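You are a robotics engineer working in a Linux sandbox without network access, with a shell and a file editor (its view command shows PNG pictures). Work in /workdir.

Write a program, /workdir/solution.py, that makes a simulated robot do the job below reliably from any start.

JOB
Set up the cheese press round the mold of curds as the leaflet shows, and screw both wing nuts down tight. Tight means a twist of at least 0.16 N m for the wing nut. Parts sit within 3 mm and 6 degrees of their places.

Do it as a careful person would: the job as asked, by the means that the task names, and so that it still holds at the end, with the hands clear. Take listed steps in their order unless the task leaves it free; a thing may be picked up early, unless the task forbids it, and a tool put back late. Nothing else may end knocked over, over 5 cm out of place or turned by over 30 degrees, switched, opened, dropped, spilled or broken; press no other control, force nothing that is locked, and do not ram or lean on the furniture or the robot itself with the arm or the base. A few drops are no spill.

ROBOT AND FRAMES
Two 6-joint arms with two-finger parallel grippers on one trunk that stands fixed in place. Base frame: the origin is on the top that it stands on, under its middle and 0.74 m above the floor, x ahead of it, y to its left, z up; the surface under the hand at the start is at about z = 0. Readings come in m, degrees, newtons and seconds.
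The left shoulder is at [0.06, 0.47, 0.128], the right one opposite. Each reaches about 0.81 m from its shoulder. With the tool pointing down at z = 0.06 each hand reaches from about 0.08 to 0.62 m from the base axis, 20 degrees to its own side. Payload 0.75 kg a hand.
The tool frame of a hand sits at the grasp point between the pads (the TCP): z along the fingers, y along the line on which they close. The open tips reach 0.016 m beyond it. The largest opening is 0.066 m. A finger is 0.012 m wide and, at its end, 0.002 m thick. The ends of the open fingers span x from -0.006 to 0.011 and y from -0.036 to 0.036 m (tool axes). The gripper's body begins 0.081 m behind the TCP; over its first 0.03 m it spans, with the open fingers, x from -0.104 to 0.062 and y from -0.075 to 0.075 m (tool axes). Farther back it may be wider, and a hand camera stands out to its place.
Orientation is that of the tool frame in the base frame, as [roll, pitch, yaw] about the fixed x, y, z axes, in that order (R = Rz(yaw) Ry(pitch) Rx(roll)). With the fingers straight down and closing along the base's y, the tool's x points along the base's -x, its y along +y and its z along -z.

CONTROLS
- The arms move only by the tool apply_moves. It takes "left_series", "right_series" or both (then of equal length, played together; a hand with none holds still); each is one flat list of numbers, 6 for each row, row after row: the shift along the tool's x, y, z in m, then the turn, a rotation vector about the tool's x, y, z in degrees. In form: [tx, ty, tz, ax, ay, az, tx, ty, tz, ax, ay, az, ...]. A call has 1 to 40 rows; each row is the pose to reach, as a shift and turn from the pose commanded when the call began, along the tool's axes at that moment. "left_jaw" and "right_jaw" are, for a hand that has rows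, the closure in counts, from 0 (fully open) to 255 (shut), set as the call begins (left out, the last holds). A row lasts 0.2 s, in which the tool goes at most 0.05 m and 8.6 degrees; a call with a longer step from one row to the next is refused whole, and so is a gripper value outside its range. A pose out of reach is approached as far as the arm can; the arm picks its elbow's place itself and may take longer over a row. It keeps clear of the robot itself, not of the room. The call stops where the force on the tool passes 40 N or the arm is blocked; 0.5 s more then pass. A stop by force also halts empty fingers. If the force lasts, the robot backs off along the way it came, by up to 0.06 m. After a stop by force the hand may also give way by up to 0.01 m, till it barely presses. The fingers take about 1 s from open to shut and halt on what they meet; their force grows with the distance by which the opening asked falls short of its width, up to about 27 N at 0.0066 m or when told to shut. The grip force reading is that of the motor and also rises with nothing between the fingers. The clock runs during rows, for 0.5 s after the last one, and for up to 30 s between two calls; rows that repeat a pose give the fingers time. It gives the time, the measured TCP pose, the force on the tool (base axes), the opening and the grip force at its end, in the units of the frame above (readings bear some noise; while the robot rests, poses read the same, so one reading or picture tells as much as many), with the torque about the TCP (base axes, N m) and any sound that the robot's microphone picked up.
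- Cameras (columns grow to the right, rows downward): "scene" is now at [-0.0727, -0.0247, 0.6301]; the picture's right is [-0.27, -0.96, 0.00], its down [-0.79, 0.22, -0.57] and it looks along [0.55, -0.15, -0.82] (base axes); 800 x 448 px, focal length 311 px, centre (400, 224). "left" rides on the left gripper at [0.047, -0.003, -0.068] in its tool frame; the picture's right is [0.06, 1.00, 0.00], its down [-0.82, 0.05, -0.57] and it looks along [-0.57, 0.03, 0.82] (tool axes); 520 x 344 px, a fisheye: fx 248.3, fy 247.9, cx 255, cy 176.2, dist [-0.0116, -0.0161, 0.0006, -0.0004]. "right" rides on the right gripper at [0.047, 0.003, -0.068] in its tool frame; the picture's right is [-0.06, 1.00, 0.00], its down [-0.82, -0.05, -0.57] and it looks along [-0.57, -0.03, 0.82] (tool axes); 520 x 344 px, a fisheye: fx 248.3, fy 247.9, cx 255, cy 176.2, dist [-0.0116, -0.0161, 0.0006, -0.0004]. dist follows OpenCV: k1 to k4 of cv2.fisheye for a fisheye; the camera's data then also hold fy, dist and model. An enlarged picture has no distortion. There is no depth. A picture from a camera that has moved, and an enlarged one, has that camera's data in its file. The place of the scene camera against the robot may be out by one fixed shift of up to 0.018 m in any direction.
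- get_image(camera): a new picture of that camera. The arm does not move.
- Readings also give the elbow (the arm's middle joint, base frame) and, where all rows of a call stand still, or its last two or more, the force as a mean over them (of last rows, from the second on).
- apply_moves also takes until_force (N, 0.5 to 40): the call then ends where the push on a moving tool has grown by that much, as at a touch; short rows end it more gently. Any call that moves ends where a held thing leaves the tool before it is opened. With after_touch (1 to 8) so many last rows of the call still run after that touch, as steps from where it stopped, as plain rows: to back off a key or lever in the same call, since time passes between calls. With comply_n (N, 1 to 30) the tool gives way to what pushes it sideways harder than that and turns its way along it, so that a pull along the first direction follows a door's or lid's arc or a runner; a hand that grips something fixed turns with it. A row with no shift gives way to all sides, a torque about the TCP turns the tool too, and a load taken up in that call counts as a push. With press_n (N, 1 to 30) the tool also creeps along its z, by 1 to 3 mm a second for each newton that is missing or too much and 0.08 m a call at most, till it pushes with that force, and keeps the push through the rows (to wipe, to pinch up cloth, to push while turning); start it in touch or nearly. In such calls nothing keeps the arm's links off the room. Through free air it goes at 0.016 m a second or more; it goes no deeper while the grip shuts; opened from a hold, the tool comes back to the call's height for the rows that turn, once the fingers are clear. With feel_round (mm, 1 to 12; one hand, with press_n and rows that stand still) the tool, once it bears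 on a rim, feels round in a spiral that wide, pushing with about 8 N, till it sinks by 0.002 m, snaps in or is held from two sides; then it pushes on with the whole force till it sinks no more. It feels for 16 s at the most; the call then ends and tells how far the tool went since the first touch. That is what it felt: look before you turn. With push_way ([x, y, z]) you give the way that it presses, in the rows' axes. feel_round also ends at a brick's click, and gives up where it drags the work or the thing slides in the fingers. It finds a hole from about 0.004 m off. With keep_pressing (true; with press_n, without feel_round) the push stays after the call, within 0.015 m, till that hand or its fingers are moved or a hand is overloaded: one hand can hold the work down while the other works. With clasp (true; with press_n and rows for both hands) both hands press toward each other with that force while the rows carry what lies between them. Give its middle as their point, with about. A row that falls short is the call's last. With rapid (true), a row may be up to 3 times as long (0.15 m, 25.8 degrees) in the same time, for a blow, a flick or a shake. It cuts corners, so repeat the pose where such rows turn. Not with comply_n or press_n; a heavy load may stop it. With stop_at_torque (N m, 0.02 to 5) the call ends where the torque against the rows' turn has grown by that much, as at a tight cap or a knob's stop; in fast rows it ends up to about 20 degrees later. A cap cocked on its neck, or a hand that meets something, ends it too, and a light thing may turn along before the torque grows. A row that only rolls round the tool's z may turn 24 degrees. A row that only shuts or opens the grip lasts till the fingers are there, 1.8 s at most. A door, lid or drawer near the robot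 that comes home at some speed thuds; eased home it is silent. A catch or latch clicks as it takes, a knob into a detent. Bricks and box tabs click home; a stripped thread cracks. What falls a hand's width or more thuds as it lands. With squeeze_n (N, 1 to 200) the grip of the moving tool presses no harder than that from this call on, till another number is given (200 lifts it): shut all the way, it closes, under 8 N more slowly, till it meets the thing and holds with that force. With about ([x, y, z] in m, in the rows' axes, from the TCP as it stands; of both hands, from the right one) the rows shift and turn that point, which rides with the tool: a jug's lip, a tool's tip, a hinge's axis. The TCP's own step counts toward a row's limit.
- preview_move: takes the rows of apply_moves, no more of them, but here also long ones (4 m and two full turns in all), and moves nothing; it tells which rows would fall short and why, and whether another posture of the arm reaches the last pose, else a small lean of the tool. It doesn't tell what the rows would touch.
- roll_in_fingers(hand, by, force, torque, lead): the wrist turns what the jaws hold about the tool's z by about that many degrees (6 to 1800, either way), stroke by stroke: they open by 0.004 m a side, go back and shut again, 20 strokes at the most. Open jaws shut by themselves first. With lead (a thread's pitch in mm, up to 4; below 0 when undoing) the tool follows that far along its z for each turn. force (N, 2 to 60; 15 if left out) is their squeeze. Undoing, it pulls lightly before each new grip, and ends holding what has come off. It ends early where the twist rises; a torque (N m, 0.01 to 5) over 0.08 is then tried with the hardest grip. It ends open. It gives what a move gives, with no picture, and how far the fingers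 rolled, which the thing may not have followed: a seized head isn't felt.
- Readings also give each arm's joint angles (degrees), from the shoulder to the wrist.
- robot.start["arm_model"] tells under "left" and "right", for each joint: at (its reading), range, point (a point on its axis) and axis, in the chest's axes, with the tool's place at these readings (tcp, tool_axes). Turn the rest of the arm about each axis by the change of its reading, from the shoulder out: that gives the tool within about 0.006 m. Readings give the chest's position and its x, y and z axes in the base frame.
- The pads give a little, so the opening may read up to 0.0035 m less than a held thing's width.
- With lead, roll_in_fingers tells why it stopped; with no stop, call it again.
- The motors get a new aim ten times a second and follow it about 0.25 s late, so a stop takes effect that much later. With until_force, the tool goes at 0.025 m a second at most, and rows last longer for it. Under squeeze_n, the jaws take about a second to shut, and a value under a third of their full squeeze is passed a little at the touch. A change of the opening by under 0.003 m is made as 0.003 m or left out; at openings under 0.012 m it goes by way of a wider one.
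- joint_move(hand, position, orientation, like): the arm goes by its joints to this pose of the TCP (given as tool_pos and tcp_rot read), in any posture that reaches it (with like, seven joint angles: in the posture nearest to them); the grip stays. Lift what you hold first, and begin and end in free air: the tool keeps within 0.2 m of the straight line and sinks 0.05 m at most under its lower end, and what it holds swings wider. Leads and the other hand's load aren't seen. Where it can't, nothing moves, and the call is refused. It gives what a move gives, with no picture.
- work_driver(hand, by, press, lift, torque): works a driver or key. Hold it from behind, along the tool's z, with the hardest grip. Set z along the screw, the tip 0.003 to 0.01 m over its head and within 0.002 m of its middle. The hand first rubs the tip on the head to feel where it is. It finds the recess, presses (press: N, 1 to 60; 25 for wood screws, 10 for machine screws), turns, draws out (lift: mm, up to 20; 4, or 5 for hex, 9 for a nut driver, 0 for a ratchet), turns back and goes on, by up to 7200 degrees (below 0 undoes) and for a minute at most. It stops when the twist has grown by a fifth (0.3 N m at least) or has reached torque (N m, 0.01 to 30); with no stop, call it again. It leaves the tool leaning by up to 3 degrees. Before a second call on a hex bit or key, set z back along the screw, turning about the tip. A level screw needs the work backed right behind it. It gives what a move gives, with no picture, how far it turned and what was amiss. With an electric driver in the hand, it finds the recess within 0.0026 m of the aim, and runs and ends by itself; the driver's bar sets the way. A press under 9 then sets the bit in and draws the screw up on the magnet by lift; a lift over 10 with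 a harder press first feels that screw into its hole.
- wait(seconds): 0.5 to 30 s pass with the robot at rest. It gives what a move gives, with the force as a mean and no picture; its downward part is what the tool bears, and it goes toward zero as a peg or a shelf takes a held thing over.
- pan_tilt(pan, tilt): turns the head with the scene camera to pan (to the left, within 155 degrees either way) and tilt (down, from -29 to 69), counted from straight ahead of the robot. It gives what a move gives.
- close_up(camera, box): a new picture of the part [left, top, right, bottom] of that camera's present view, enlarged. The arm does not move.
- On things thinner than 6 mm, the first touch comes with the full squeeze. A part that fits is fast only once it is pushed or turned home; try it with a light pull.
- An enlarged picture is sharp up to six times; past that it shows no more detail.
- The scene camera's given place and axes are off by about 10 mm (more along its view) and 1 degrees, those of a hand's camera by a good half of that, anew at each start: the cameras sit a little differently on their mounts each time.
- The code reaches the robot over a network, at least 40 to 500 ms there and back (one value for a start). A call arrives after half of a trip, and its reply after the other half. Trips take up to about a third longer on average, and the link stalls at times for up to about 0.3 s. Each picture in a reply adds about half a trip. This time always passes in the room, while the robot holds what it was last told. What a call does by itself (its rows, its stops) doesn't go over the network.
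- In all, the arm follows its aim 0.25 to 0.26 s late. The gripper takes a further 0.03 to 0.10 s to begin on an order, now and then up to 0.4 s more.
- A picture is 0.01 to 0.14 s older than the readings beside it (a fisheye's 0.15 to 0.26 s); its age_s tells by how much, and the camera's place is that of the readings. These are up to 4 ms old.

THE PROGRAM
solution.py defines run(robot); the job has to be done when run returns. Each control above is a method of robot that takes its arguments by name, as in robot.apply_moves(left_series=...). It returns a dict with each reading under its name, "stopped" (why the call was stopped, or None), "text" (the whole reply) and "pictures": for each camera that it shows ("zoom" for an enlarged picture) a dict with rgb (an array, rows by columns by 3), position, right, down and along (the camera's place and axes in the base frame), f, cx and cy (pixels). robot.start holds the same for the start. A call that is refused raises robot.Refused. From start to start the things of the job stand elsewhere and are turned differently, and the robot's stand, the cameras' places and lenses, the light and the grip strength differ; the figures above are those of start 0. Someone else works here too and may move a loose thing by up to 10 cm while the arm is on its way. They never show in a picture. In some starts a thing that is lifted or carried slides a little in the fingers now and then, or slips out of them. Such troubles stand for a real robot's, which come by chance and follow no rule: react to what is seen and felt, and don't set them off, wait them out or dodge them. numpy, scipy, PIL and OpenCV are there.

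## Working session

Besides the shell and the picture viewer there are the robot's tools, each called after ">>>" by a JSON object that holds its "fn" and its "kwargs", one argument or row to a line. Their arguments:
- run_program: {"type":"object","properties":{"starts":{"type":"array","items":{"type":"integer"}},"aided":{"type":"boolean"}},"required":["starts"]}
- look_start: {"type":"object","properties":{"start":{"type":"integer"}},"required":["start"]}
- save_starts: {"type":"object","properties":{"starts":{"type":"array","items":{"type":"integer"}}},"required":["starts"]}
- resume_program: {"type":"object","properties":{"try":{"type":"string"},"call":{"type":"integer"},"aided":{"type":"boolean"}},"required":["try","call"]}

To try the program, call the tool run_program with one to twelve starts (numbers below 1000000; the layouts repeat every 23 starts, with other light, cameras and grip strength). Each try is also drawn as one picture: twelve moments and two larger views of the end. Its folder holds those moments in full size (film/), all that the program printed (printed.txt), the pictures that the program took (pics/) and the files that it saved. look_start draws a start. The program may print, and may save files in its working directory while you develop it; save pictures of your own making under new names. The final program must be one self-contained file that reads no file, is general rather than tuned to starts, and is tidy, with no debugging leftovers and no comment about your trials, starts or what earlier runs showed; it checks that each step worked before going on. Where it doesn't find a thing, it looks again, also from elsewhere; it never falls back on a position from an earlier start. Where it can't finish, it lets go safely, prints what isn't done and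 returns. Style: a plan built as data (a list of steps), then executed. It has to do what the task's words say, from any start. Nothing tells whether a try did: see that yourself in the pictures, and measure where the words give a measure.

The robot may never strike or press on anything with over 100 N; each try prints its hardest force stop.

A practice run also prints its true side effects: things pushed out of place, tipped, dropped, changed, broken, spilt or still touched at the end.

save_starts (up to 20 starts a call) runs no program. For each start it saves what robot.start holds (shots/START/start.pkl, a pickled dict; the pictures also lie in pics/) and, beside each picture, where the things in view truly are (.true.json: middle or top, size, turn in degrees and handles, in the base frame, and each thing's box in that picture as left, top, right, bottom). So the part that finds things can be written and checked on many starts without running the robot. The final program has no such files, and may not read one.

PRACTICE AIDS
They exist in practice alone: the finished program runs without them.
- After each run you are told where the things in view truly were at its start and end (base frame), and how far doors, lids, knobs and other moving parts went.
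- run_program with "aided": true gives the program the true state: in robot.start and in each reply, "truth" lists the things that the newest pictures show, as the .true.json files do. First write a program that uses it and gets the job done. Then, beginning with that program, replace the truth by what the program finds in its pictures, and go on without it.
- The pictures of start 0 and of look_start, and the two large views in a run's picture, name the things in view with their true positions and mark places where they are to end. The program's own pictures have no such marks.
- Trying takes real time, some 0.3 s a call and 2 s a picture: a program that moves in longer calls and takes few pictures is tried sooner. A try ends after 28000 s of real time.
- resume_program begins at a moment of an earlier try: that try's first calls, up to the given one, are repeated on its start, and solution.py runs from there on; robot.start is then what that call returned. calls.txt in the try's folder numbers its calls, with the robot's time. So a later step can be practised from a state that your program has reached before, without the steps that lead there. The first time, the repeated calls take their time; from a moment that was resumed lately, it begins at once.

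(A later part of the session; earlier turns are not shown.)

View /tmp/m.jpg

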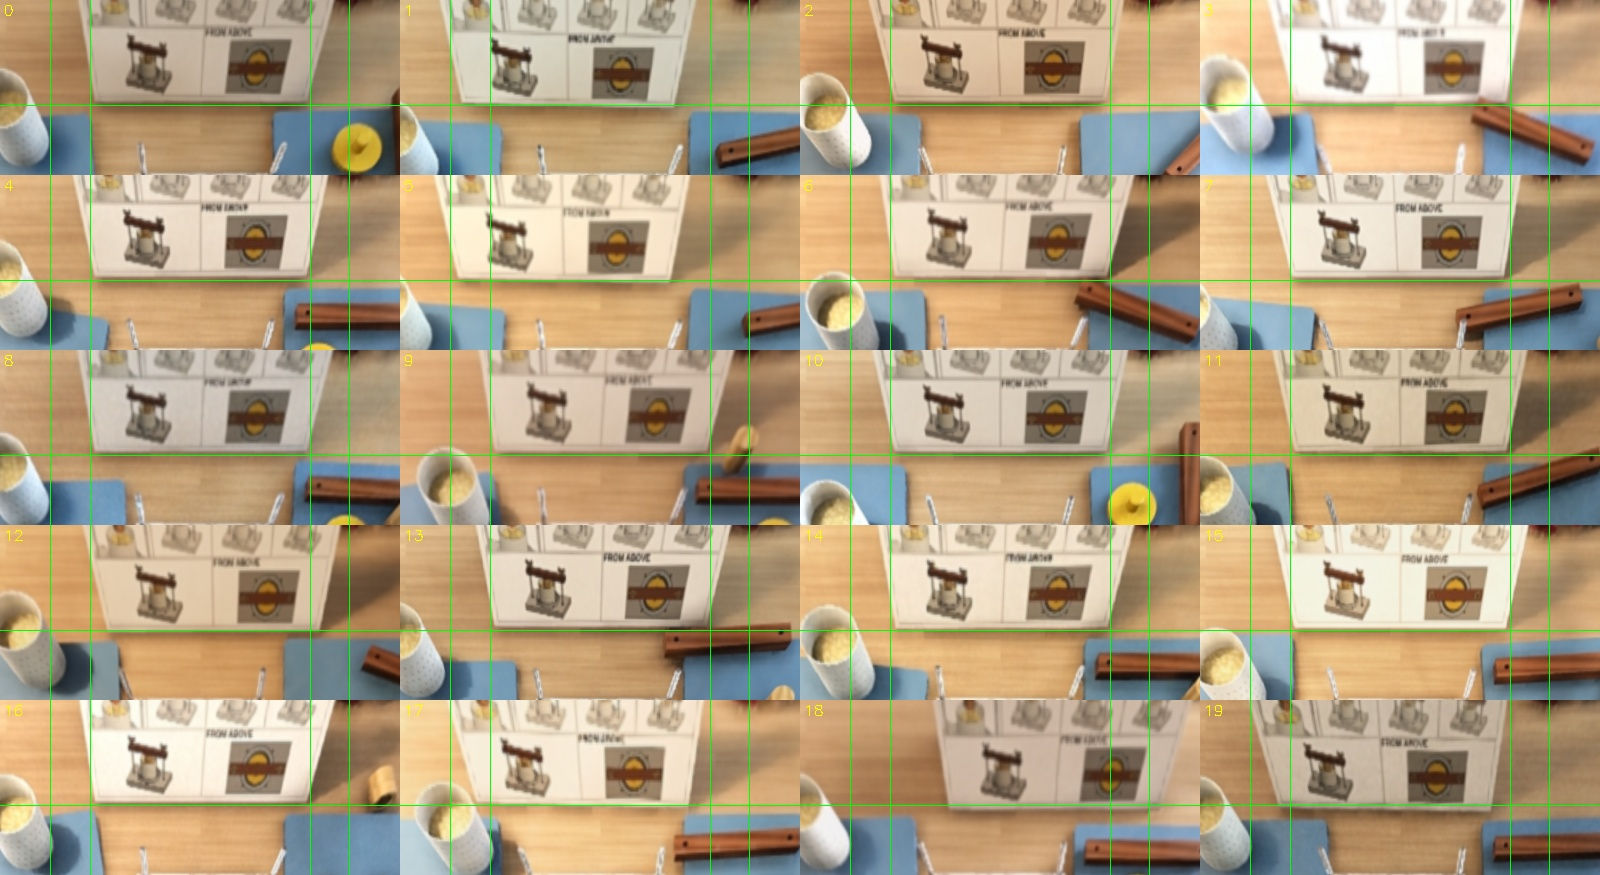

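```bash
cd /workdir; for r in 49 31; do echo == $r; sed -n '/STEP left wing nut/,/STEP running/p' runs/035_start$r/trace.txt | grep -v -E "no move" | cut -c1-170 | head -32; done; for r in 26 54; do echo == $r; sed -n '/STEP left wing nut/,/STEP running/p' runs/035_start$r/trace.txt | grep -v -E "no move|held" | cut -c1-170 | head -12; done; sed -n '/STEP drip/,/STEP mold/p' runs/035_start36/trace.txt | grep -v held | cut -c1-170;  sed -n '/STEP drip/,/STEP mold/p' runs/035_start29/trace.txt | cut -c1-170 | head -12
```

```text
== 49
[486] STEP left wing nut t 950.9
[491]  seen nut 0.80 [ 169.08 -399.5     8.23] tilt 91.5 roll -19 err [ 0.73  0.37 -0.77]
[544]  move right cost 9.18 width 23 open 38 gripcost 5.30 lean 30 48 to [ 308.27 -361.73   18.88] 90 15.1 s G:tips
[553] SETBACK the fingers missed the part ['main', 'persist', 'mount', 'take']
[558] found 2 views 2 s {'nut': [[169, -395, 9]]}
[562]  seen nut 0.80 [ 170.32 -394.81    8.19] tilt 90.8 roll -18 err [ 0.94  0.07 -0.81]
[565]  move right cost 8.11 width 42 open 50 gripcost 4.60 lean 42 23 to [135.86 -84.14   3.92] 30 3.7 s G:scoop
[605]  move right cost 3.55 width 13 open 23 gripcost 1.00 lean 22 40 to [ 388.27 -291.73   18.88] 90 6.7 s G:hub
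[610] SETBACK the right arm was stopped: stopped in row 2 (right hand): the force on the tool passed its limit at 47 N (the readings are from after the stop); the command
[615] found 2 views 2 s {'nut': [[169, -394, 9]]}
[619]  seen nut 0.78 [ 169.3  -393.59    7.54] tilt 90.6 roll -19 err [-0.08  0.29 -1.46]
[660]  move right cost 4.71 width 13 open 23 gripcost 1.00 lean 21 40 to [ 311.7  -370.     18.88] 90 6.8 s G:hub
[664] SETBACK the right arm cannot reach there ['take', 'align', 'slide', 'send', 'command']
[669] found 2 views 2 s {'nut': [[169, -394, 9]]}
[673]  seen nut 0.74 [ 169.95 -393.12    7.99] tilt 87.6 roll -17 err [ 0.56  0.76 -1.01]
[676]  move right cost 7.15 width 42 open 56 gripcost 4.00 lean 38 23 to [135.86 -84.14   3.92] 30 3.8 s G:scoop
[727]  move right cost 6.37 width 42 open 56 gripcost 4.00 lean 26 23 to [ 388.27 -291.73   18.88] 90 8.7 s G:scoop
[736]   held nut 0.77 [-0.8  0.4 -0.6 -1.7  4.4 -2.9] gap 40.9 err [0.66 0.54 0.37]
[739]   held nut 0.78 [ 1.7 -0.5 -2.5 -3.  -1.8 -1. ] gap 40.9 err [ 1.35 -0.25  2.45]
[742]   lowered [ 388.4 -292.    23.1] -> [ 388.4 -291.8   21.5] left 2.6 [-5.5, -4.3, 14.1] err [2.03 0.35 2.47]
[749]  seen nut 0.80 [ 380.5  -301.27   18.92] tilt 91.8 roll -18 err [ 0.44  0.12 -0.08]
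[749]  move right cost 3.90 width 16 open 25 gripcost 1.00 lean 19 49 to [134.15 -80.     3.92] 30 3.2 s G:wing
[760]   held nut 0.82 [ 2.5 -0.8 -1.2 -1.8 -6.6  1.5] gap 14.6 err [ 0.84 -0.6  -0.38]
[763]   held nut 0.81 [-0.4  0.8 -0.2  3.5  2.2  0.6] gap 14.6 err [-0.31  0.49  1.29]
[767]   lowered [134.5 -80.5  11.4] -> [134.2 -79.3   7.3] left -0.1 [0.7, -4.5, 1.8] err [-0.61  0.4   1.47]
[774]  seen nut 0.82 [133.68 -79.73  11.99] tilt 1.2 roll -1 err [ 0.05 -0.11  0.99]
[774]  move left cost 0.42 width 18 open 32 gripcost 0.00 lean 1 0 to [302.2  139.18 191.  ] 0 0.0 s G:hub
[786]   held nut 0.84 [-1.1  0.5 -0.1 -0.1  3.  -0.3] gap 17.0 err [-0.41 -0.65 -0.02]
[789]   held nut 0.83 [-0.  -0.2 -0.1 -0.7  0.2  0.4] gap 17.0 err [-0.03 -0.55  0.09]
[794]   lowered [302.1 139.3 194.8] -> [302.4 138.8 190.1] left 4.1 [-3.1, 1.8, 12.3] err [ 0.08 -0.33 -0.22]
[797]   thread True dz -0.9 [ -1.7  -0.8 -18.2] gap 17.0 err [-0.73  0.47 -0.24]
[804]  seen nut 0.80 [302.22 139.3  201.55] tilt 0.4 roll 0 err [0.01 0.12 0.55]
== 31
[445] STEP left wing nut t 802.6
[450]  seen nut 0.80 [ 176.13 -379.92    8.46] tilt 92.6 roll -17 err [ 0.14 -0.39 -0.54]
[452]  move right cost 7.49 width 42 open 50 gripcost 4.60 lean 36 30 to [142.93 -85.07   3.92] 30 3.8 s G:scoop
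[553]  move right cost 6.19 width 42 open 50 gripcost 4.60 lean 24 15 to [136.97 -68.7    8.88] 90 13.8 s G:scoop
[558] SETBACK the right hand is held back ['persist', 'mount', 'take', 'align']
[563] found 2 views 1 s {'nut': [[177, -379, 9]]}
[567]  seen nut 0.81 [ 175.81 -379.93    7.9 ] tilt 91.3 roll -18 err [-0.19 -0.4  -1.1 ]
[717]  move right cost 6.63 width 37 open 49 gripcost 5.30 lean 20 20 to [140.71 -11.68   9.14] 91 12.9 s G:tips
[728] SETBACK the fingers missed the part ['main', 'persist', 'mount', 'take']
[733] found 2 views 1 s {'nut': [[171, -376, 9]]}
[737]  seen nut 0.72 [ 171.46 -376.19    8.69] tilt 91.4 roll -20 err [-0.51  0.38 -0.31]
[740]  move right cost 4.66 width 16 open 25 gripcost 1.40 lean 26 47 to [134.35 -78.49   3.92] 30 2.2 s G:wing
[748]   held nut 0.81 [-1.1  0.4  0.6  3.4  2.5  2.2] gap 14.6 err [-0.05 -0.23 -0.37]
[751]   held nut 0.82 [-0.7  0.2 -0.4  0.7  2.2  0.6] gap 14.6 err [-0.74 -0.32  0.3 ]
[754]   lowered [134.4 -79.1  11.3] -> [134.4 -78.9   7.7] left 0.3 [-0.8, 1.0, 1.6] err [-0.34 -0.52 -0.17]
[763]  seen nut 0.82 [135.57 -80.33  11.36] tilt 1.3 roll 1 err [0.2  0.55 0.36]
[763]  move left cost 0.45 width 18 open 32 gripcost 0.00 lean 1 0 to [305.21  52.62 191.  ] 0 0.0 s G:hub
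[775]   held nut 0.85 [-0.8 -0.4 -0.7  0.1  5.2 -0.5] gap 16.8 err [0.21 0.25 1.14]
[778]   held nut 0.83 [-0.5  0.1  0.9  1.  -1.1 -0.1] gap 16.8 err [0.57 0.69 0.03]
[784]   align 6 calls [-0.3  0.4  1.7  0.1  0.  -0. ]
[788]   lowered [304.9  53.1 196.7] -> [305.1  51.6 190.9] left 4.9 [4.0, -10.3, 8.1] err [-0.25 -1.84 -0.44]
[794]   thread False dz 14.9 [ 0.2 -1.2  1. ] gap 15.5 err [-0.33 -1.58 -0.58]
[795]   held nut 0.70 [ -0.9   0.9  -1.2   3.6  -0.2 -16.8] gap 15.5 err [-0.45 -0.51  0.74]
[797]   held nut 0.81 [-0.2 -1.  -0.  -6.2  1.4 -5.6] gap 15.5 err [0.04 0.19 0.42]
[805]   lowered [305.1  51.5 193.9] -> [306.1  52.5 190.5] left 4.5 [-3.1, 6.0, 8.7] err [ 0.88 -0.11  0.21]
[808]   thread True dz -0.5 [ -1.8   3.4 -21.7] gap 15.7 err [-1.13  0.87  0.54]
[815]  seen nut 0.83 [306.2   52.74 200.42] tilt 0.4 roll 0 err [ 0.99  0.12 -0.58]
[815] STEP running the left wing nut down t 1206.0
== 26
[445] STEP left wing nut t 909.5
[449]  seen nut 0.73 [ 165.3  -373.26    8.53] tilt 93.4 roll -19 err [-0.27  0.26 -0.47]
[558]  move right cost 6.41 width 40 open 50 gripcost 5.30 lean 20 20 to [129.23 -35.49   9.6 ] 93 15.0 s G:tips
[568] SETBACK the fingers missed the part ['main', 'persist', 'mount', 'take']
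[573] found 2 views 1 s {'nut': [[165, -371, 9]]}
[577]  seen nut 0.80 [ 165.02 -370.59    7.81] tilt 91.0 roll -18 err [ 0.48 -0.06 -1.19]
[623]  move right cost 3.13 width 13 open 23 gripcost 1.00 lean 22 40 to [ 278.27 -261.73   18.88] 90 5.7 s G:hub
[637]   lowered [ 277.7 -262.    22. ] -> [ 278.2 -261.8   19. ] left 0.1 [-1.2, 2.4, 7.4] err [0.31 0.53 0.01]
[644]  seen nut 0.76 [ 267.72 -268.85   17.87] tilt 90.0 roll 18 err [ 0.04 -0.2  -1.13]
[644]  move right cost 3.89 width 16 open 25 gripcost 1.00 lean 17 49 to [145.07 -82.92   3.92] 30 3.2 s G:wing
[663]   lowered [145.4 -82.3  11.4] -> [145.4 -82.2   7.3] left -0.2 [-2.1, -1.7, 1.5] err [-1.79 -1.62  3.4 ]
[671]  seen nut 0.69 [149.55 -81.04  12.04] tilt 2.6 roll 2 err [-0.55  0.6   1.04]
== 54
[462] STEP left wing nut t 889.8
[467]  seen nut 0.77 [ 184.07 -386.24    7.71] tilt 91.7 roll -19 err [-0.69  0.23 -1.29]
[610]  move right cost 7.17 width 33 open 46 gripcost 5.30 lean 30 30 to [ 368.31 -300.43   19.25] 92 11.9 s G:tips
[619] SETBACK the fingers missed the part ['main', 'persist', 'mount', 'take']
[624] found 2 views 1 s {'nut': [[178, -381, 9]]}
[629]  seen nut 0.75 [ 178.72 -380.98    8.35] tilt 90.9 roll -19 err [-0.05  0.48 -0.65]
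[631]  move right cost 4.70 width 16 open 25 gripcost 1.40 lean 18 49 to [134.15 -80.     3.92] 30 3.2 s G:wing
[648]   lowered [134.4 -79.9  11.3] -> [134.2 -79.9   7.4] left -0.1 [-0.9, -0.5, 2.8] err [-1.21  0.57  1.5 ]
[655]  seen nut 0.80 [131.82 -79.07  11.61] tilt 1.4 roll 1 err [-0.48  0.31  0.61]
[655]  move left cost 0.44 width 18 open 32 gripcost 0.00 lean 1 0 to [318.52  44.29 191.  ] 0 0.0 s G:hub
[680]   lowered [319.   44.6 195.7] -> [318.   44.3 190.5] left 4.5 [0.8, -3.4, 14.6] err [-1.54  0.1   0.17]
[683]   thread True dz 1.1 [  3.8  -5.9 -12.1] gap 15.8 err [ 1.21 -0.13  2.24]
[65] STEP drip pan t 152.9
[70]  seen pan 0.72 [205.62 194.47  20.4 ] tilt 0.8 roll 1 err [ 0.27  0.26 -0.6 ]
[70]  move left cost 0.93 width 3 open 17 gripcost 0.00 lean 1 0 to [272.5  -38.36  33.  ] 0 1.8 s 
[95]   lowered [272.2 -38.3  51.2] -> [272.1 -38.2  33. ] left -0.0 [-2.6, 5.8, 3.5] err [-0.46  0.08 -0.19]
[98] SETBACK the left arm finds no free way ['mount', 'locate', 'inspect', 'views_of', 'travel', 'route']
[103] found 2 views 15 s {'pan': [[275, -38, 44]], 'mold': [[412, 321, 52]], 'follower': [[314, -278, 25]], 'pusher': [[342, -365, 34]], 'bar': [[479, -277, 20]], 'collar
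[108]  seen pan 0.79 [272.57 -38.13  44.2 ] tilt 0.1 roll 0 err [0.07 0.23 0.2 ]
[108] STEP mold t 289.6
[62] STEP drip pan t 144.2
[66]  seen pan 0.58 [196.58 233.19  22.73] tilt 1.8 roll -1 err [1.34 0.71 1.73]
[66]  move left cost 0.94 width 3 open 17 gripcost 0.00 lean 2 0 to [316.24 -50.82  33.  ] 0 1.7 s 
[76]   held pan 0.47 [-0.2 -0.6  3.8 -0.  -0.1 -0.1] gap 2.1 err [-0.37 -0.84  5.05]
[76]   held pan 0.61 [ 0.1  0.2 -0.6  0.5  1.1 -0.2] gap 2.1 err [ 0.5  -0.59  1.81]
[76]   held pan 0.48 [-0.1  0.1 -3.   0.1  0.5  0.3] gap 2.1 err [-0.1  -1.26 -2.32]
[76]   held pan 0.39 [-0.1  0.3 -1.7 -0.8  0.1  0.6] gap 2.1 err [ 0.02 -1.95 -9.6 ]
[76]   held pan 0.34 [ 0.1  0.   0.5 -0.1 -0.2 -0.2] gap 2.1 err [  0.23  -0.91 -19.59]
[76] SETBACK the part has slid in the fingers ['main', 'persist', 'mount', 'take']
[100] found 2 views 15 s {'pan': [[201, 238, 11]], 'mold': [[430, 238, 53]], 'follower': [[349, -282, 25]], 'pusher': [[362, -497, 34]], 'bar': [[474, -314, 20]], 'collar
[104]  seen pan 0.80 [196.17 233.61  19.98] tilt 8.2 roll 1 err [-0.08  0.15 -1.02]
[104]  move left cost 1.00 width 3 open 17 gripcost 0.00 lean 8 0 to [316.24 -50.82  33.  ] 0 1.8 s 
```

```bash
cd /workdir; ls; wc -l src/*; ls runs | tail -8
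```

```text
dev
pics
runs
shots
solution.py
src
start0
   94 src/a_math.py
  101 src/b_view.py
  155 src/c_shape.py
   53 src/c_things.py
  113 src/c_zkinds.py
  186 src/d_arm.py
  172 src/e_motion.py
   77 src/f_fit.py
   94 src/f_search.py
  104 src/g_calibrate.py
  231 src/h_bench.py
  268 src/i_handle.py
  242 src/k_plan.py
 1890 total
035_start29
035_start31
035_start32
035_start34
035_start36
035_start39
035_start49
035_start54
```

```bash
cd /workdir; cat src/a_math.py src/b_view.py src/c_shape.py src/c_things.py
```

```text
"""Sets up the cheese press as its leaflet shows and screws both wing nuts tight.

The joint readings are some degrees off, so the arms and the cameras are first calibrated on the
press itself. Each part is then found in the pictures, stood upright if it lies, measured in the
fingers, lowered onto its place and checked there. Lengths are in metres, angles in radians, and a
pose is a 4 x 4 matrix in the base frame.
"""
import collections
import contextlib
import copy
import itertools

import cv2
import numpy as np
from scipy.optimize import least_squares
from scipy.sparse.csgraph import dijkstra
from scipy.spatial import ConvexHull
from scipy.spatial.transform import Rotation

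MM = 1e-3
DEG = np.pi / 180
UNITS = np.array([MM] * 3 + [DEG] * 3)
UP = np.array([0.0, 0.0, 1.0])


class Setback(Exception):
    """An attempt did not work; the step may be tried again."""


# ---------------------------------------------------------------- poses

def unit(v):
    v = np.asarray(v, float)
    return v / (np.linalg.norm(v, axis=-1, keepdims=True) + 1e-12)


def pose(rotation=np.eye(3), position=(0, 0, 0)):
    rotation, position = np.asarray(rotation, float), np.asarray(position, float)
    T = np.zeros(np.broadcast_shapes(rotation.shape[:-2], position.shape[:-1]) + (4, 4))
    T[..., :3, :3], T[..., :3, 3], T[..., 3, 3] = rotation, position, 1
    return T


def shift(x=0.0, y=0.0, z=0.0):
    return pose(position=np.stack(np.broadcast_arrays(x, y, z), -1))


def turn(axis, angle):
    """The pose turned about 'x', 'y' or 'z'; the angle may be an array."""
    i, j = {'x': (1, 2), 'y': (2, 0), 'z': (0, 1)}[axis]
    T = np.tile(np.eye(4), np.shape(angle) + (1, 1))
    T[..., i, i] = T[..., j, j] = np.cos(angle)
    T[..., j, i], T[..., i, j] = np.sin(angle), -np.sin(angle)
    return T


def inverse(T):
    return np.linalg.inv(T)


def carry(T, points):
    """Points, given in the frame of a pose (or of each of several), in the frame around it."""
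    return np.asarray(points) @ np.swapaxes(T[..., :3, :3], -1, -2) + (
        T[:3, 3] if T.ndim == 2 else T[..., None, :3, 3])


def nudged(T, step):
    """The pose shifted by step[:3] and turned about its own origin by step[3:]."""
    return pose(cv2.Rodrigues(np.array(step[3:], float))[0] @ T[:3, :3], T[:3, 3] + step[:3])


def difference(T, origin):
    """The step that nudges origin to T."""
    spin = Rotation.from_matrix(T[..., :3, :3] @ origin[:3, :3].T).as_rotvec()
    return np.concatenate([T[..., :3, 3] - origin[:3, 3], spin], -1)


def facing(position, z, x):
    """The pose whose z axis is z and whose x axis is as near to x as it can be."""
    z = unit(z)
    y = unit(np.cross(z, x))
    return pose(np.stack([np.cross(y, z), y, z], -1), position)


def heading(T):
    return np.arctan2(T[1, 0], T[0, 0])


def tilt(T):
    return np.arccos(np.clip(T[2, 2], -1, 1))


def wrapped(angle, period=2 * np.pi):
    return (angle + period / 2) % period - period / 2


# ---------------------------------------------------------------- pictures

def sample(image, pixels):
    """The image's interpolated values at an array of (column, row) places."""
    flat = pixels.reshape(-1, 2).astype(np.float32)
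    padded = np.concatenate([flat, np.zeros((1024 - len(flat) % 1024, 2), np.float32)])
    values = cv2.remap(image, padded.reshape(-1, 1024, 2), None, cv2.INTER_LINEAR,
                       borderMode=cv2.BORDER_REPLICATE)
    return values.reshape((-1,) + image.shape[2:])[:len(flat)].reshape(pixels.shape[:-1] + image.shape[2:])


def blurred(image, sigma):
    return cv2.GaussianBlur(image, (0, 0), sigma)


def peak(before, at, after):
    """Where the parabola through three neighbouring values has its top."""
    return np.clip(0.5 * (before - after) / np.minimum(before - 2 * at + after, -1e-9), -1, 1)


def camera_pose(picture):
    axes = np.array([picture['right'], picture['down'], picture['along']], float).T
    return pose(Rotation.from_matrix(axes).as_matrix(), picture['position'])


def framed(pixels, low, high, least):
    """A box round the pixels, of some least size, within the corners low and high."""
    pixels = np.clip(pixels, low, high)
    half = np.maximum(np.ptp(pixels, axis=0), least) / 2
    middle = np.clip((pixels.min(0) + pixels.max(0)) / 2, low + half, high - half)
    return np.round([*(middle - half), *(middle + half)]).astype(int).tolist()


class View:
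    """An undistorted picture with its camera's pose, the colour of white in it and the bodies that screen it."""

    def __init__(self, picture, T, white=None, screens=()):
        self.T, self.white, self.screens = T, white, screens
        self.f = float(picture['f'])
        self.centre = np.array([picture['cx'], picture['cy']], float) - 0.5
        self.rgb = blurred(np.asarray(picture['rgb'], np.float32), 0.7)
        self.size = np.array(self.rgb.shape[1::-1])

    @property
    def eye(self):
        return self.T[:3, 3]

    def project(self, points, T=None):
        T = self.T if T is None else T
        local = (points - T[:3, 3]) @ T[:3, :3]
        return local[..., :2] / np.maximum(local[..., 2:], 1e-3) * self.f + self.centre

    def rays(self, pixels, T=None):
        T = self.T if T is None else T
        flat = (pixels - self.centre) / self.f
        return np.concatenate([flat, np.ones_like(flat[..., :1])], -1) @ T[:3, :3].T

    def on_level(self, pixels, z, T=None):
        """Where the pixels' rays meet the level z."""
        T = self.T if T is None else T
        rays = self.rays(pixels, T)
        return T[:3, 3] + rays * (z - T[2, 3]) / np.minimum(rays[..., 2:], -1e-3)

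    def shows(self, points, border=2):
        pixels = self.project(points)
        return np.all((pixels > border) & (pixels < self.size - 1 - border), -1)

    def scale(self, point):
        """Pixels to the metre at a point."""
        return self.f / max((point - self.eye) @ self.T[:3, 2], 1e-3)

    def from_above(self, T, xs, ys):
        """The picture spread out on the x-y plane of a pose, x along its rows."""
        grid = np.stack(np.broadcast_arrays(xs[:, None], ys, 0.0), -1)
        points = carry(T, grid)
        return sample(self.rgb, self.project(points)) * self.shows(points)[..., None]

    def across(self, points, tangents):
        """The pixels of points on lines, and the lines' normals in the picture."""
        pixels = self.project(points)
        along = unit(self.project(points + 0.1 * MM * tangents) - pixels)
        return pixels, np.stack([along[..., 1], -along[..., 0]], -1)

    def edges(self, points, tangents, reach):
        """The best edge within reach (pixels) of each point: its pixel, its normal and its contrast."""
        pixels, normals = self.across(points, tangents)
        steps = np.arange(-np.ceil(reach) - 1.5, np.ceil(reach) + 1.6, 0.5)
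        sideways = normals[:, None, None, ::-1] * [1, -1] * np.arange(-2, 3)[:, None]
        strips = pixels[:, None, None] + normals[:, None, None] * steps[:, None, None] + sideways
        shades = sample(self.rgb, strips)
        slopes = (shades[:, 2:] - shades[:, :-2]) / (shades.mean((1, 2, 3), keepdims=True) + 30)
        steps = steps[1:-1]
        contrast = np.linalg.norm(slopes.mean(2), axis=-1) - 0.5 * np.linalg.norm(slopes.std(2), axis=-1)
        crest = np.zeros_like(contrast, bool)
        crest[:, 1:-1] = (contrast[:, 1:-1] >= contrast[:, :-2]) & (contrast[:, 1:-1] > contrast[:, 2:])
        merit = crest * np.sqrt(np.maximum(contrast, 0)) * np.exp(-0.7 * (steps / reach) ** 2)
        i, k = np.arange(len(points)), np.clip(merit.argmax(1), 1, len(steps) - 2)
        offsets = steps[k] + 0.5 * peak(contrast[i, k - 1], contrast[i, k], contrast[i, k + 1])
        return pixels + normals * offsets[:, None], normals, contrast[i, k] * crest[i, k]


# ---------------------------------------------------------------- shapes

def outside(a, b):
    """The signed distance from a solid, given those from two square-meeting bounds of it."""
    return np.hypot(np.maximum(a, 0), np.maximum(b, 0)) + np.minimum(np.maximum(a, b), 0)


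def line(a, b, spacing):
    """Points along a line, and their tangents."""
    a, b = np.asarray(a, float), np.asarray(b, float)
    count = max(1, int(np.linalg.norm(b - a) / spacing))
    return a + (b - a) * (np.arange(count)[:, None] + 0.5) / count, np.tile(unit(b - a), (count, 1))


def joined(pieces):
    return tuple(np.concatenate(column) for column in zip(*pieces))


class Tube:
    """An upright cylinder, with a bore if inner is not zero."""

    def __init__(self, inner, outer, bottom, top, at=(0, 0)):
        self.inner, self.outer, self.bottom, self.top = inner, outer, bottom, top
        self.at = np.array([*at, 0.0])

    def distance(self, points):
        radius = np.hypot(points[..., 0] - self.at[0], points[..., 1] - self.at[1])
        sideways = np.maximum(radius - self.outer, self.inner - radius if self.inner else -np.inf)
        return outside(sideways, np.maximum(self.bottom - points[..., 2], points[..., 2] - self.top))

    def circle(self, radius, z, spacing):
        angles = np.linspace(0, 2 * np.pi, max(12, int(2 * np.pi * radius / spacing)), endpoint=False)
        spokes = np.stack([np.cos(angles), np.sin(angles), 0 * angles], -1)
        return self.at + radius * spokes + z * UP, np.cross(UP, spokes)

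    def outline(self, eye, spacing):
        pieces = [self.circle(radius, z, spacing)
                  for radius in (self.inner, self.outer) if radius for z in (self.bottom, self.top)]
        toward = (eye - self.at) * [1, 1, 0]
        cosine = self.outer / max(np.linalg.norm(toward), 1e-9)
        for side in (-1, 1) if cosine < 1 else ():
            spoke = cosine * unit(toward) + side * np.sqrt(1 - cosine ** 2) * np.cross(UP, unit(toward))
            foot = self.at + self.outer * spoke
            pieces.append(line(foot + self.bottom * UP, foot + self.top * UP, spacing))
        return joined(pieces)

    def skin(self, spacing):
        levels = np.linspace(self.bottom, self.top, 2 + int((self.top - self.bottom) / spacing))
        return np.concatenate([self.circle(self.outer, z, spacing)[0] for z in levels])


class Hull:
    """The convex solid round some corners, grown by a radius that rounds its edges."""

    def __init__(self, corners, rounding=0.0):
        hull = ConvexHull(corners)
        self.rounding, self.planes = rounding, np.unique(hull.equations.round(7), axis=0)
        self.edges = [(hull.points[np.delete(hull.simplices[i], k)], hull.equations[[i, j], :3])
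                      for i, others in enumerate(hull.neighbors) for k, j in enumerate(others)
                      if i < j and hull.equations[i, :3] @ hull.equations[j, :3] < 0.98]

    def distance(self, points):
        heights = points @ self.planes[:, :3].T + self.planes[:, 3]
        if self.rounding:
            return np.linalg.norm(np.maximum(heights, 0), axis=-1) + np.minimum(heights.max(-1), 0) - self.rounding
        return heights.max(-1)

    def outline(self, eye, spacing):
        pieces = []
        for ends, normals in self.edges:
            fronts = normals @ (eye - ends[0]) > 0
            if fronts[0] != fronts[1] or (fronts[0] and not self.rounding):
                aside = unit(np.cross(ends[1] - ends[0], eye - ends[0]))
                pieces.append(line(*(ends + self.rounding * aside * np.sign(aside @ normals.sum(0))), spacing))
        return joined(pieces)

    def skin(self, spacing):
        grown = [ends + self.rounding * normals.sum(0) for ends, normals in self.edges]
        return np.concatenate([line(*ends, spacing)[0] for ends in grown] + [np.unique(np.vstack(grown), axis=0)])


def corners(xs, ys, zs):
    return list(itertools.product(xs, ys, zs))


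def block(length, width, bottom, top, rounding=0.0):
    xs, ys = np.outer([length / 2 - rounding, width / 2 - rounding], [-1, 1])
    return Hull(corners(xs, ys, (bottom + rounding, top - rounding)), rounding)


class Body:
    """Solids at a pose. Marks are solids that add edges but no bulk, such as holes."""

    def __init__(self, solids, marks=()):
        self.solids, self.marks, self.T = solids, marks, np.eye(4)
        self.rims = [solid.skin(0.01) for solid in solids]
        skin = np.concatenate(self.rims)
        self.middle, self.half = (skin.max(0) + skin.min(0)) / 2, np.ptp(skin, axis=0) / 2

    def at(self, T):
        moved = copy.copy(self)
        moved.T = T
        return moved

    @property
    def centre(self):
        return carry(self.T, self.middle)

    @property
    def leads(self):
        """The points that have to hit their marks when the body is put in its place."""
        return carry(self.T, [mark.at for mark in self.marks] or [np.zeros(3)])

    def distance(self, points, exact_within=0.05):
        local = (points - self.T[:3, 3]) @ self.T[:3, :3]
        distance = (np.abs(local - self.middle) - self.half).max(-1)
        near = distance < exact_within
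        if near.any():
            distance[near] = np.min([solid.distance(local[near]) for solid in self.solids], 0)
        return distance

    def skin(self, spacing):
        return carry(self.T, np.concatenate([solid.skin(spacing) for solid in self.solids]))

    def outline(self, eye, spacing, others=()):
        """Points and tangents of the edges that can be seen from the eye."""
        local_eye = carry(inverse(self.T), eye)
        points, tangents = joined([s.outline(local_eye, spacing) for s in (*self.solids, *self.marks)])
        points, tangents = carry(self.T, points), tangents @ self.T[:3, :3].T
        seen = ~hidden(points, eye, [self], -0.15 * MM)
        seen[seen] = ~hidden(points[seen], eye, others, 0.0)
        return points[seen], tangents[seen]


def hidden(points, eye, bodies, margin):
    """Which of the points have one of the bodies between themselves and the eye."""
    rays, length = unit(eye - points), np.linalg.norm(eye - points, axis=-1)
    gone, blocked = np.full(len(points), 0.4 * MM), np.zeros(len(points), bool)
    active = np.arange(len(points) if len(bodies) else 0)
    for step in range(40):
        if not len(active):
            break
        ahead = points[active] + rays[active] * gone[active, None]
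        room = np.min([body.distance(ahead, 5 * MM) for body in bodies], 0)
        blocked[active] = room < margin
        gone[active] += np.maximum(room, 0.6 * MM + 0.03 * MM * step)
        active = active[~blocked[active] & (gone[active] < length[active])]
    return blocked


def surroundings(body, margin):
    """The corners of a box round a body."""
    return carry(body.T, body.middle + np.array(corners(*[(-1, 1)] * 3)) * (body.half + margin))


# ---------------------------------------------------------------- the press, the room and the gripper

SLAB = np.array([0.16, 0.25, 0.033])
ROD_SIDE, ROD_TOP = 0.1, 0.191
PRESS = Body([block(SLAB[0], SLAB[1], 0.003, SLAB[2], 0.003)]
             + [Tube(0, radius, bottom, top, (0, y)) for y in (-ROD_SIDE, ROD_SIDE)
                for radius, bottom, top in ((0.0039, SLAB[2], ROD_TOP - 2 * MM), (0.003, ROD_TOP - 2 * MM, ROD_TOP))])
LEAFLET = Body([Hull(corners((0.24, 0.42), (-0.3, 0.3), [0]) + corners((0.39, 0.42), (-0.3, 0.3), [0.27]))])
BOARD_TOP = 0.01
BOARD = Body([block(0.33, 0.28, 0, BOARD_TOP, 0.002)])
PEGS = Body([Tube(0, 0.004, BOARD_TOP, 0.018, (-0.115, y)) for y in (0.03, 0.09)])
TABLE = Body([block(3, 3, -0.1, 0)])
STAND = Body([Tube(0, 0.045, 0, 0.7)] + [Tube(0, radius, 0, top, (0.06, y)) for y in (-0.47, 0.47)
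                                         for radius, top in ((0.095, 0.02), (0.07, 0.08))])
FOOT_ZONE = Body([block(0.22, 0.195, -0.25, -0.02, 0.063)])

OPENING, TIP = 0.066, 0.016
FINGER = np.array(corners((-0.006, 0.007), (0, 0.002), [TIP]) + corners((-0.021, 0.023), [0.025], [-0.033])
                  + corners((-0.028, 0.03), (0.002, 0.026), (-0.048, -0.062)))
PALM = np.array([[x, y, -0.1, 0.022] for x in (-0.012, 0.016) for y in np.linspace(-0.056, 0.056, 5)]
                + [[0.05, 0, -0.078, 0.02], [-0.088, 0, -0.113, 0.029], [-0.055, 0, -0.125, 0.03],
                   [0, 0, -0.145, 0.045], [0, 0, -0.2, 0.05]])
HAND = Body([Hull(corners((-0.11, 0.07), (-0.075, 0.075), (-0.2, -0.06)))])


def floors(bodies):
    """The table, and the boards among some bodies."""
    return [TABLE, *(body for body in bodies if body.solids is BOARD.solids)]


def fingers(gap):
    """The two fingers in the tool's frame."""
    return Body([Hull((FINGER + [0, gap / 2, 0]) * [1, side, 1]) for side in (-1, 1)])


# ---------------------------------------------------------------- the parts, each with its origin under its middle

def millimetres(*sizes):
    return np.array(sizes) * MM


WING = millimetres((7.5, 2.4), (20, 8.4), (21, 10.5), (20.7, 19.5), (19.2, 22.2), (16, 22.8), (13.4, 21.2), (7.8, 12.2))
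PAN = Body([Tube(*millimetres(*ring)) for ring in ((66.8, 69.8, 0, 21.7), (0, 68, 0, 3.5), (50.8, 53, 3, 6.3), (53, 54.5, 3, 10))])
MOLD = Body([Tube(*millimetres(47.5, 50, 1, 85)), Tube(*millimetres(0, 47.5, 0, 50))])
FOLLOWER = Body([Tube(*millimetres(0, 46, 1.5, 10)), Tube(*millimetres(0, 12.5, 10, 31.5))])
PUSHER = Body([Tube(*millimetres(13.5, 20.85, 0.6, 23)), Tube(*millimetres(0, 20.85, 23, 49.2))])
BAR = Body([block(*millimetres(239.6, 35.55, 0.3, 19.7))],
           [Tube(*millimetres(0, 5, 20, 20), (x, 0)) for x in (-ROD_SIDE, ROD_SIDE)])
COLLAR = Body([Tube(*millimetres(4.6, 10.95, 0.8, 13.2))])
NUT = Body([Tube(*millimetres(4.8, 8.9, 0.6, 12.4))]
           + [Hull([(side * x, y, z) for x, z in WING for y in millimetres(-1.8, 1.8)]) for side in (-1, 1)])
```

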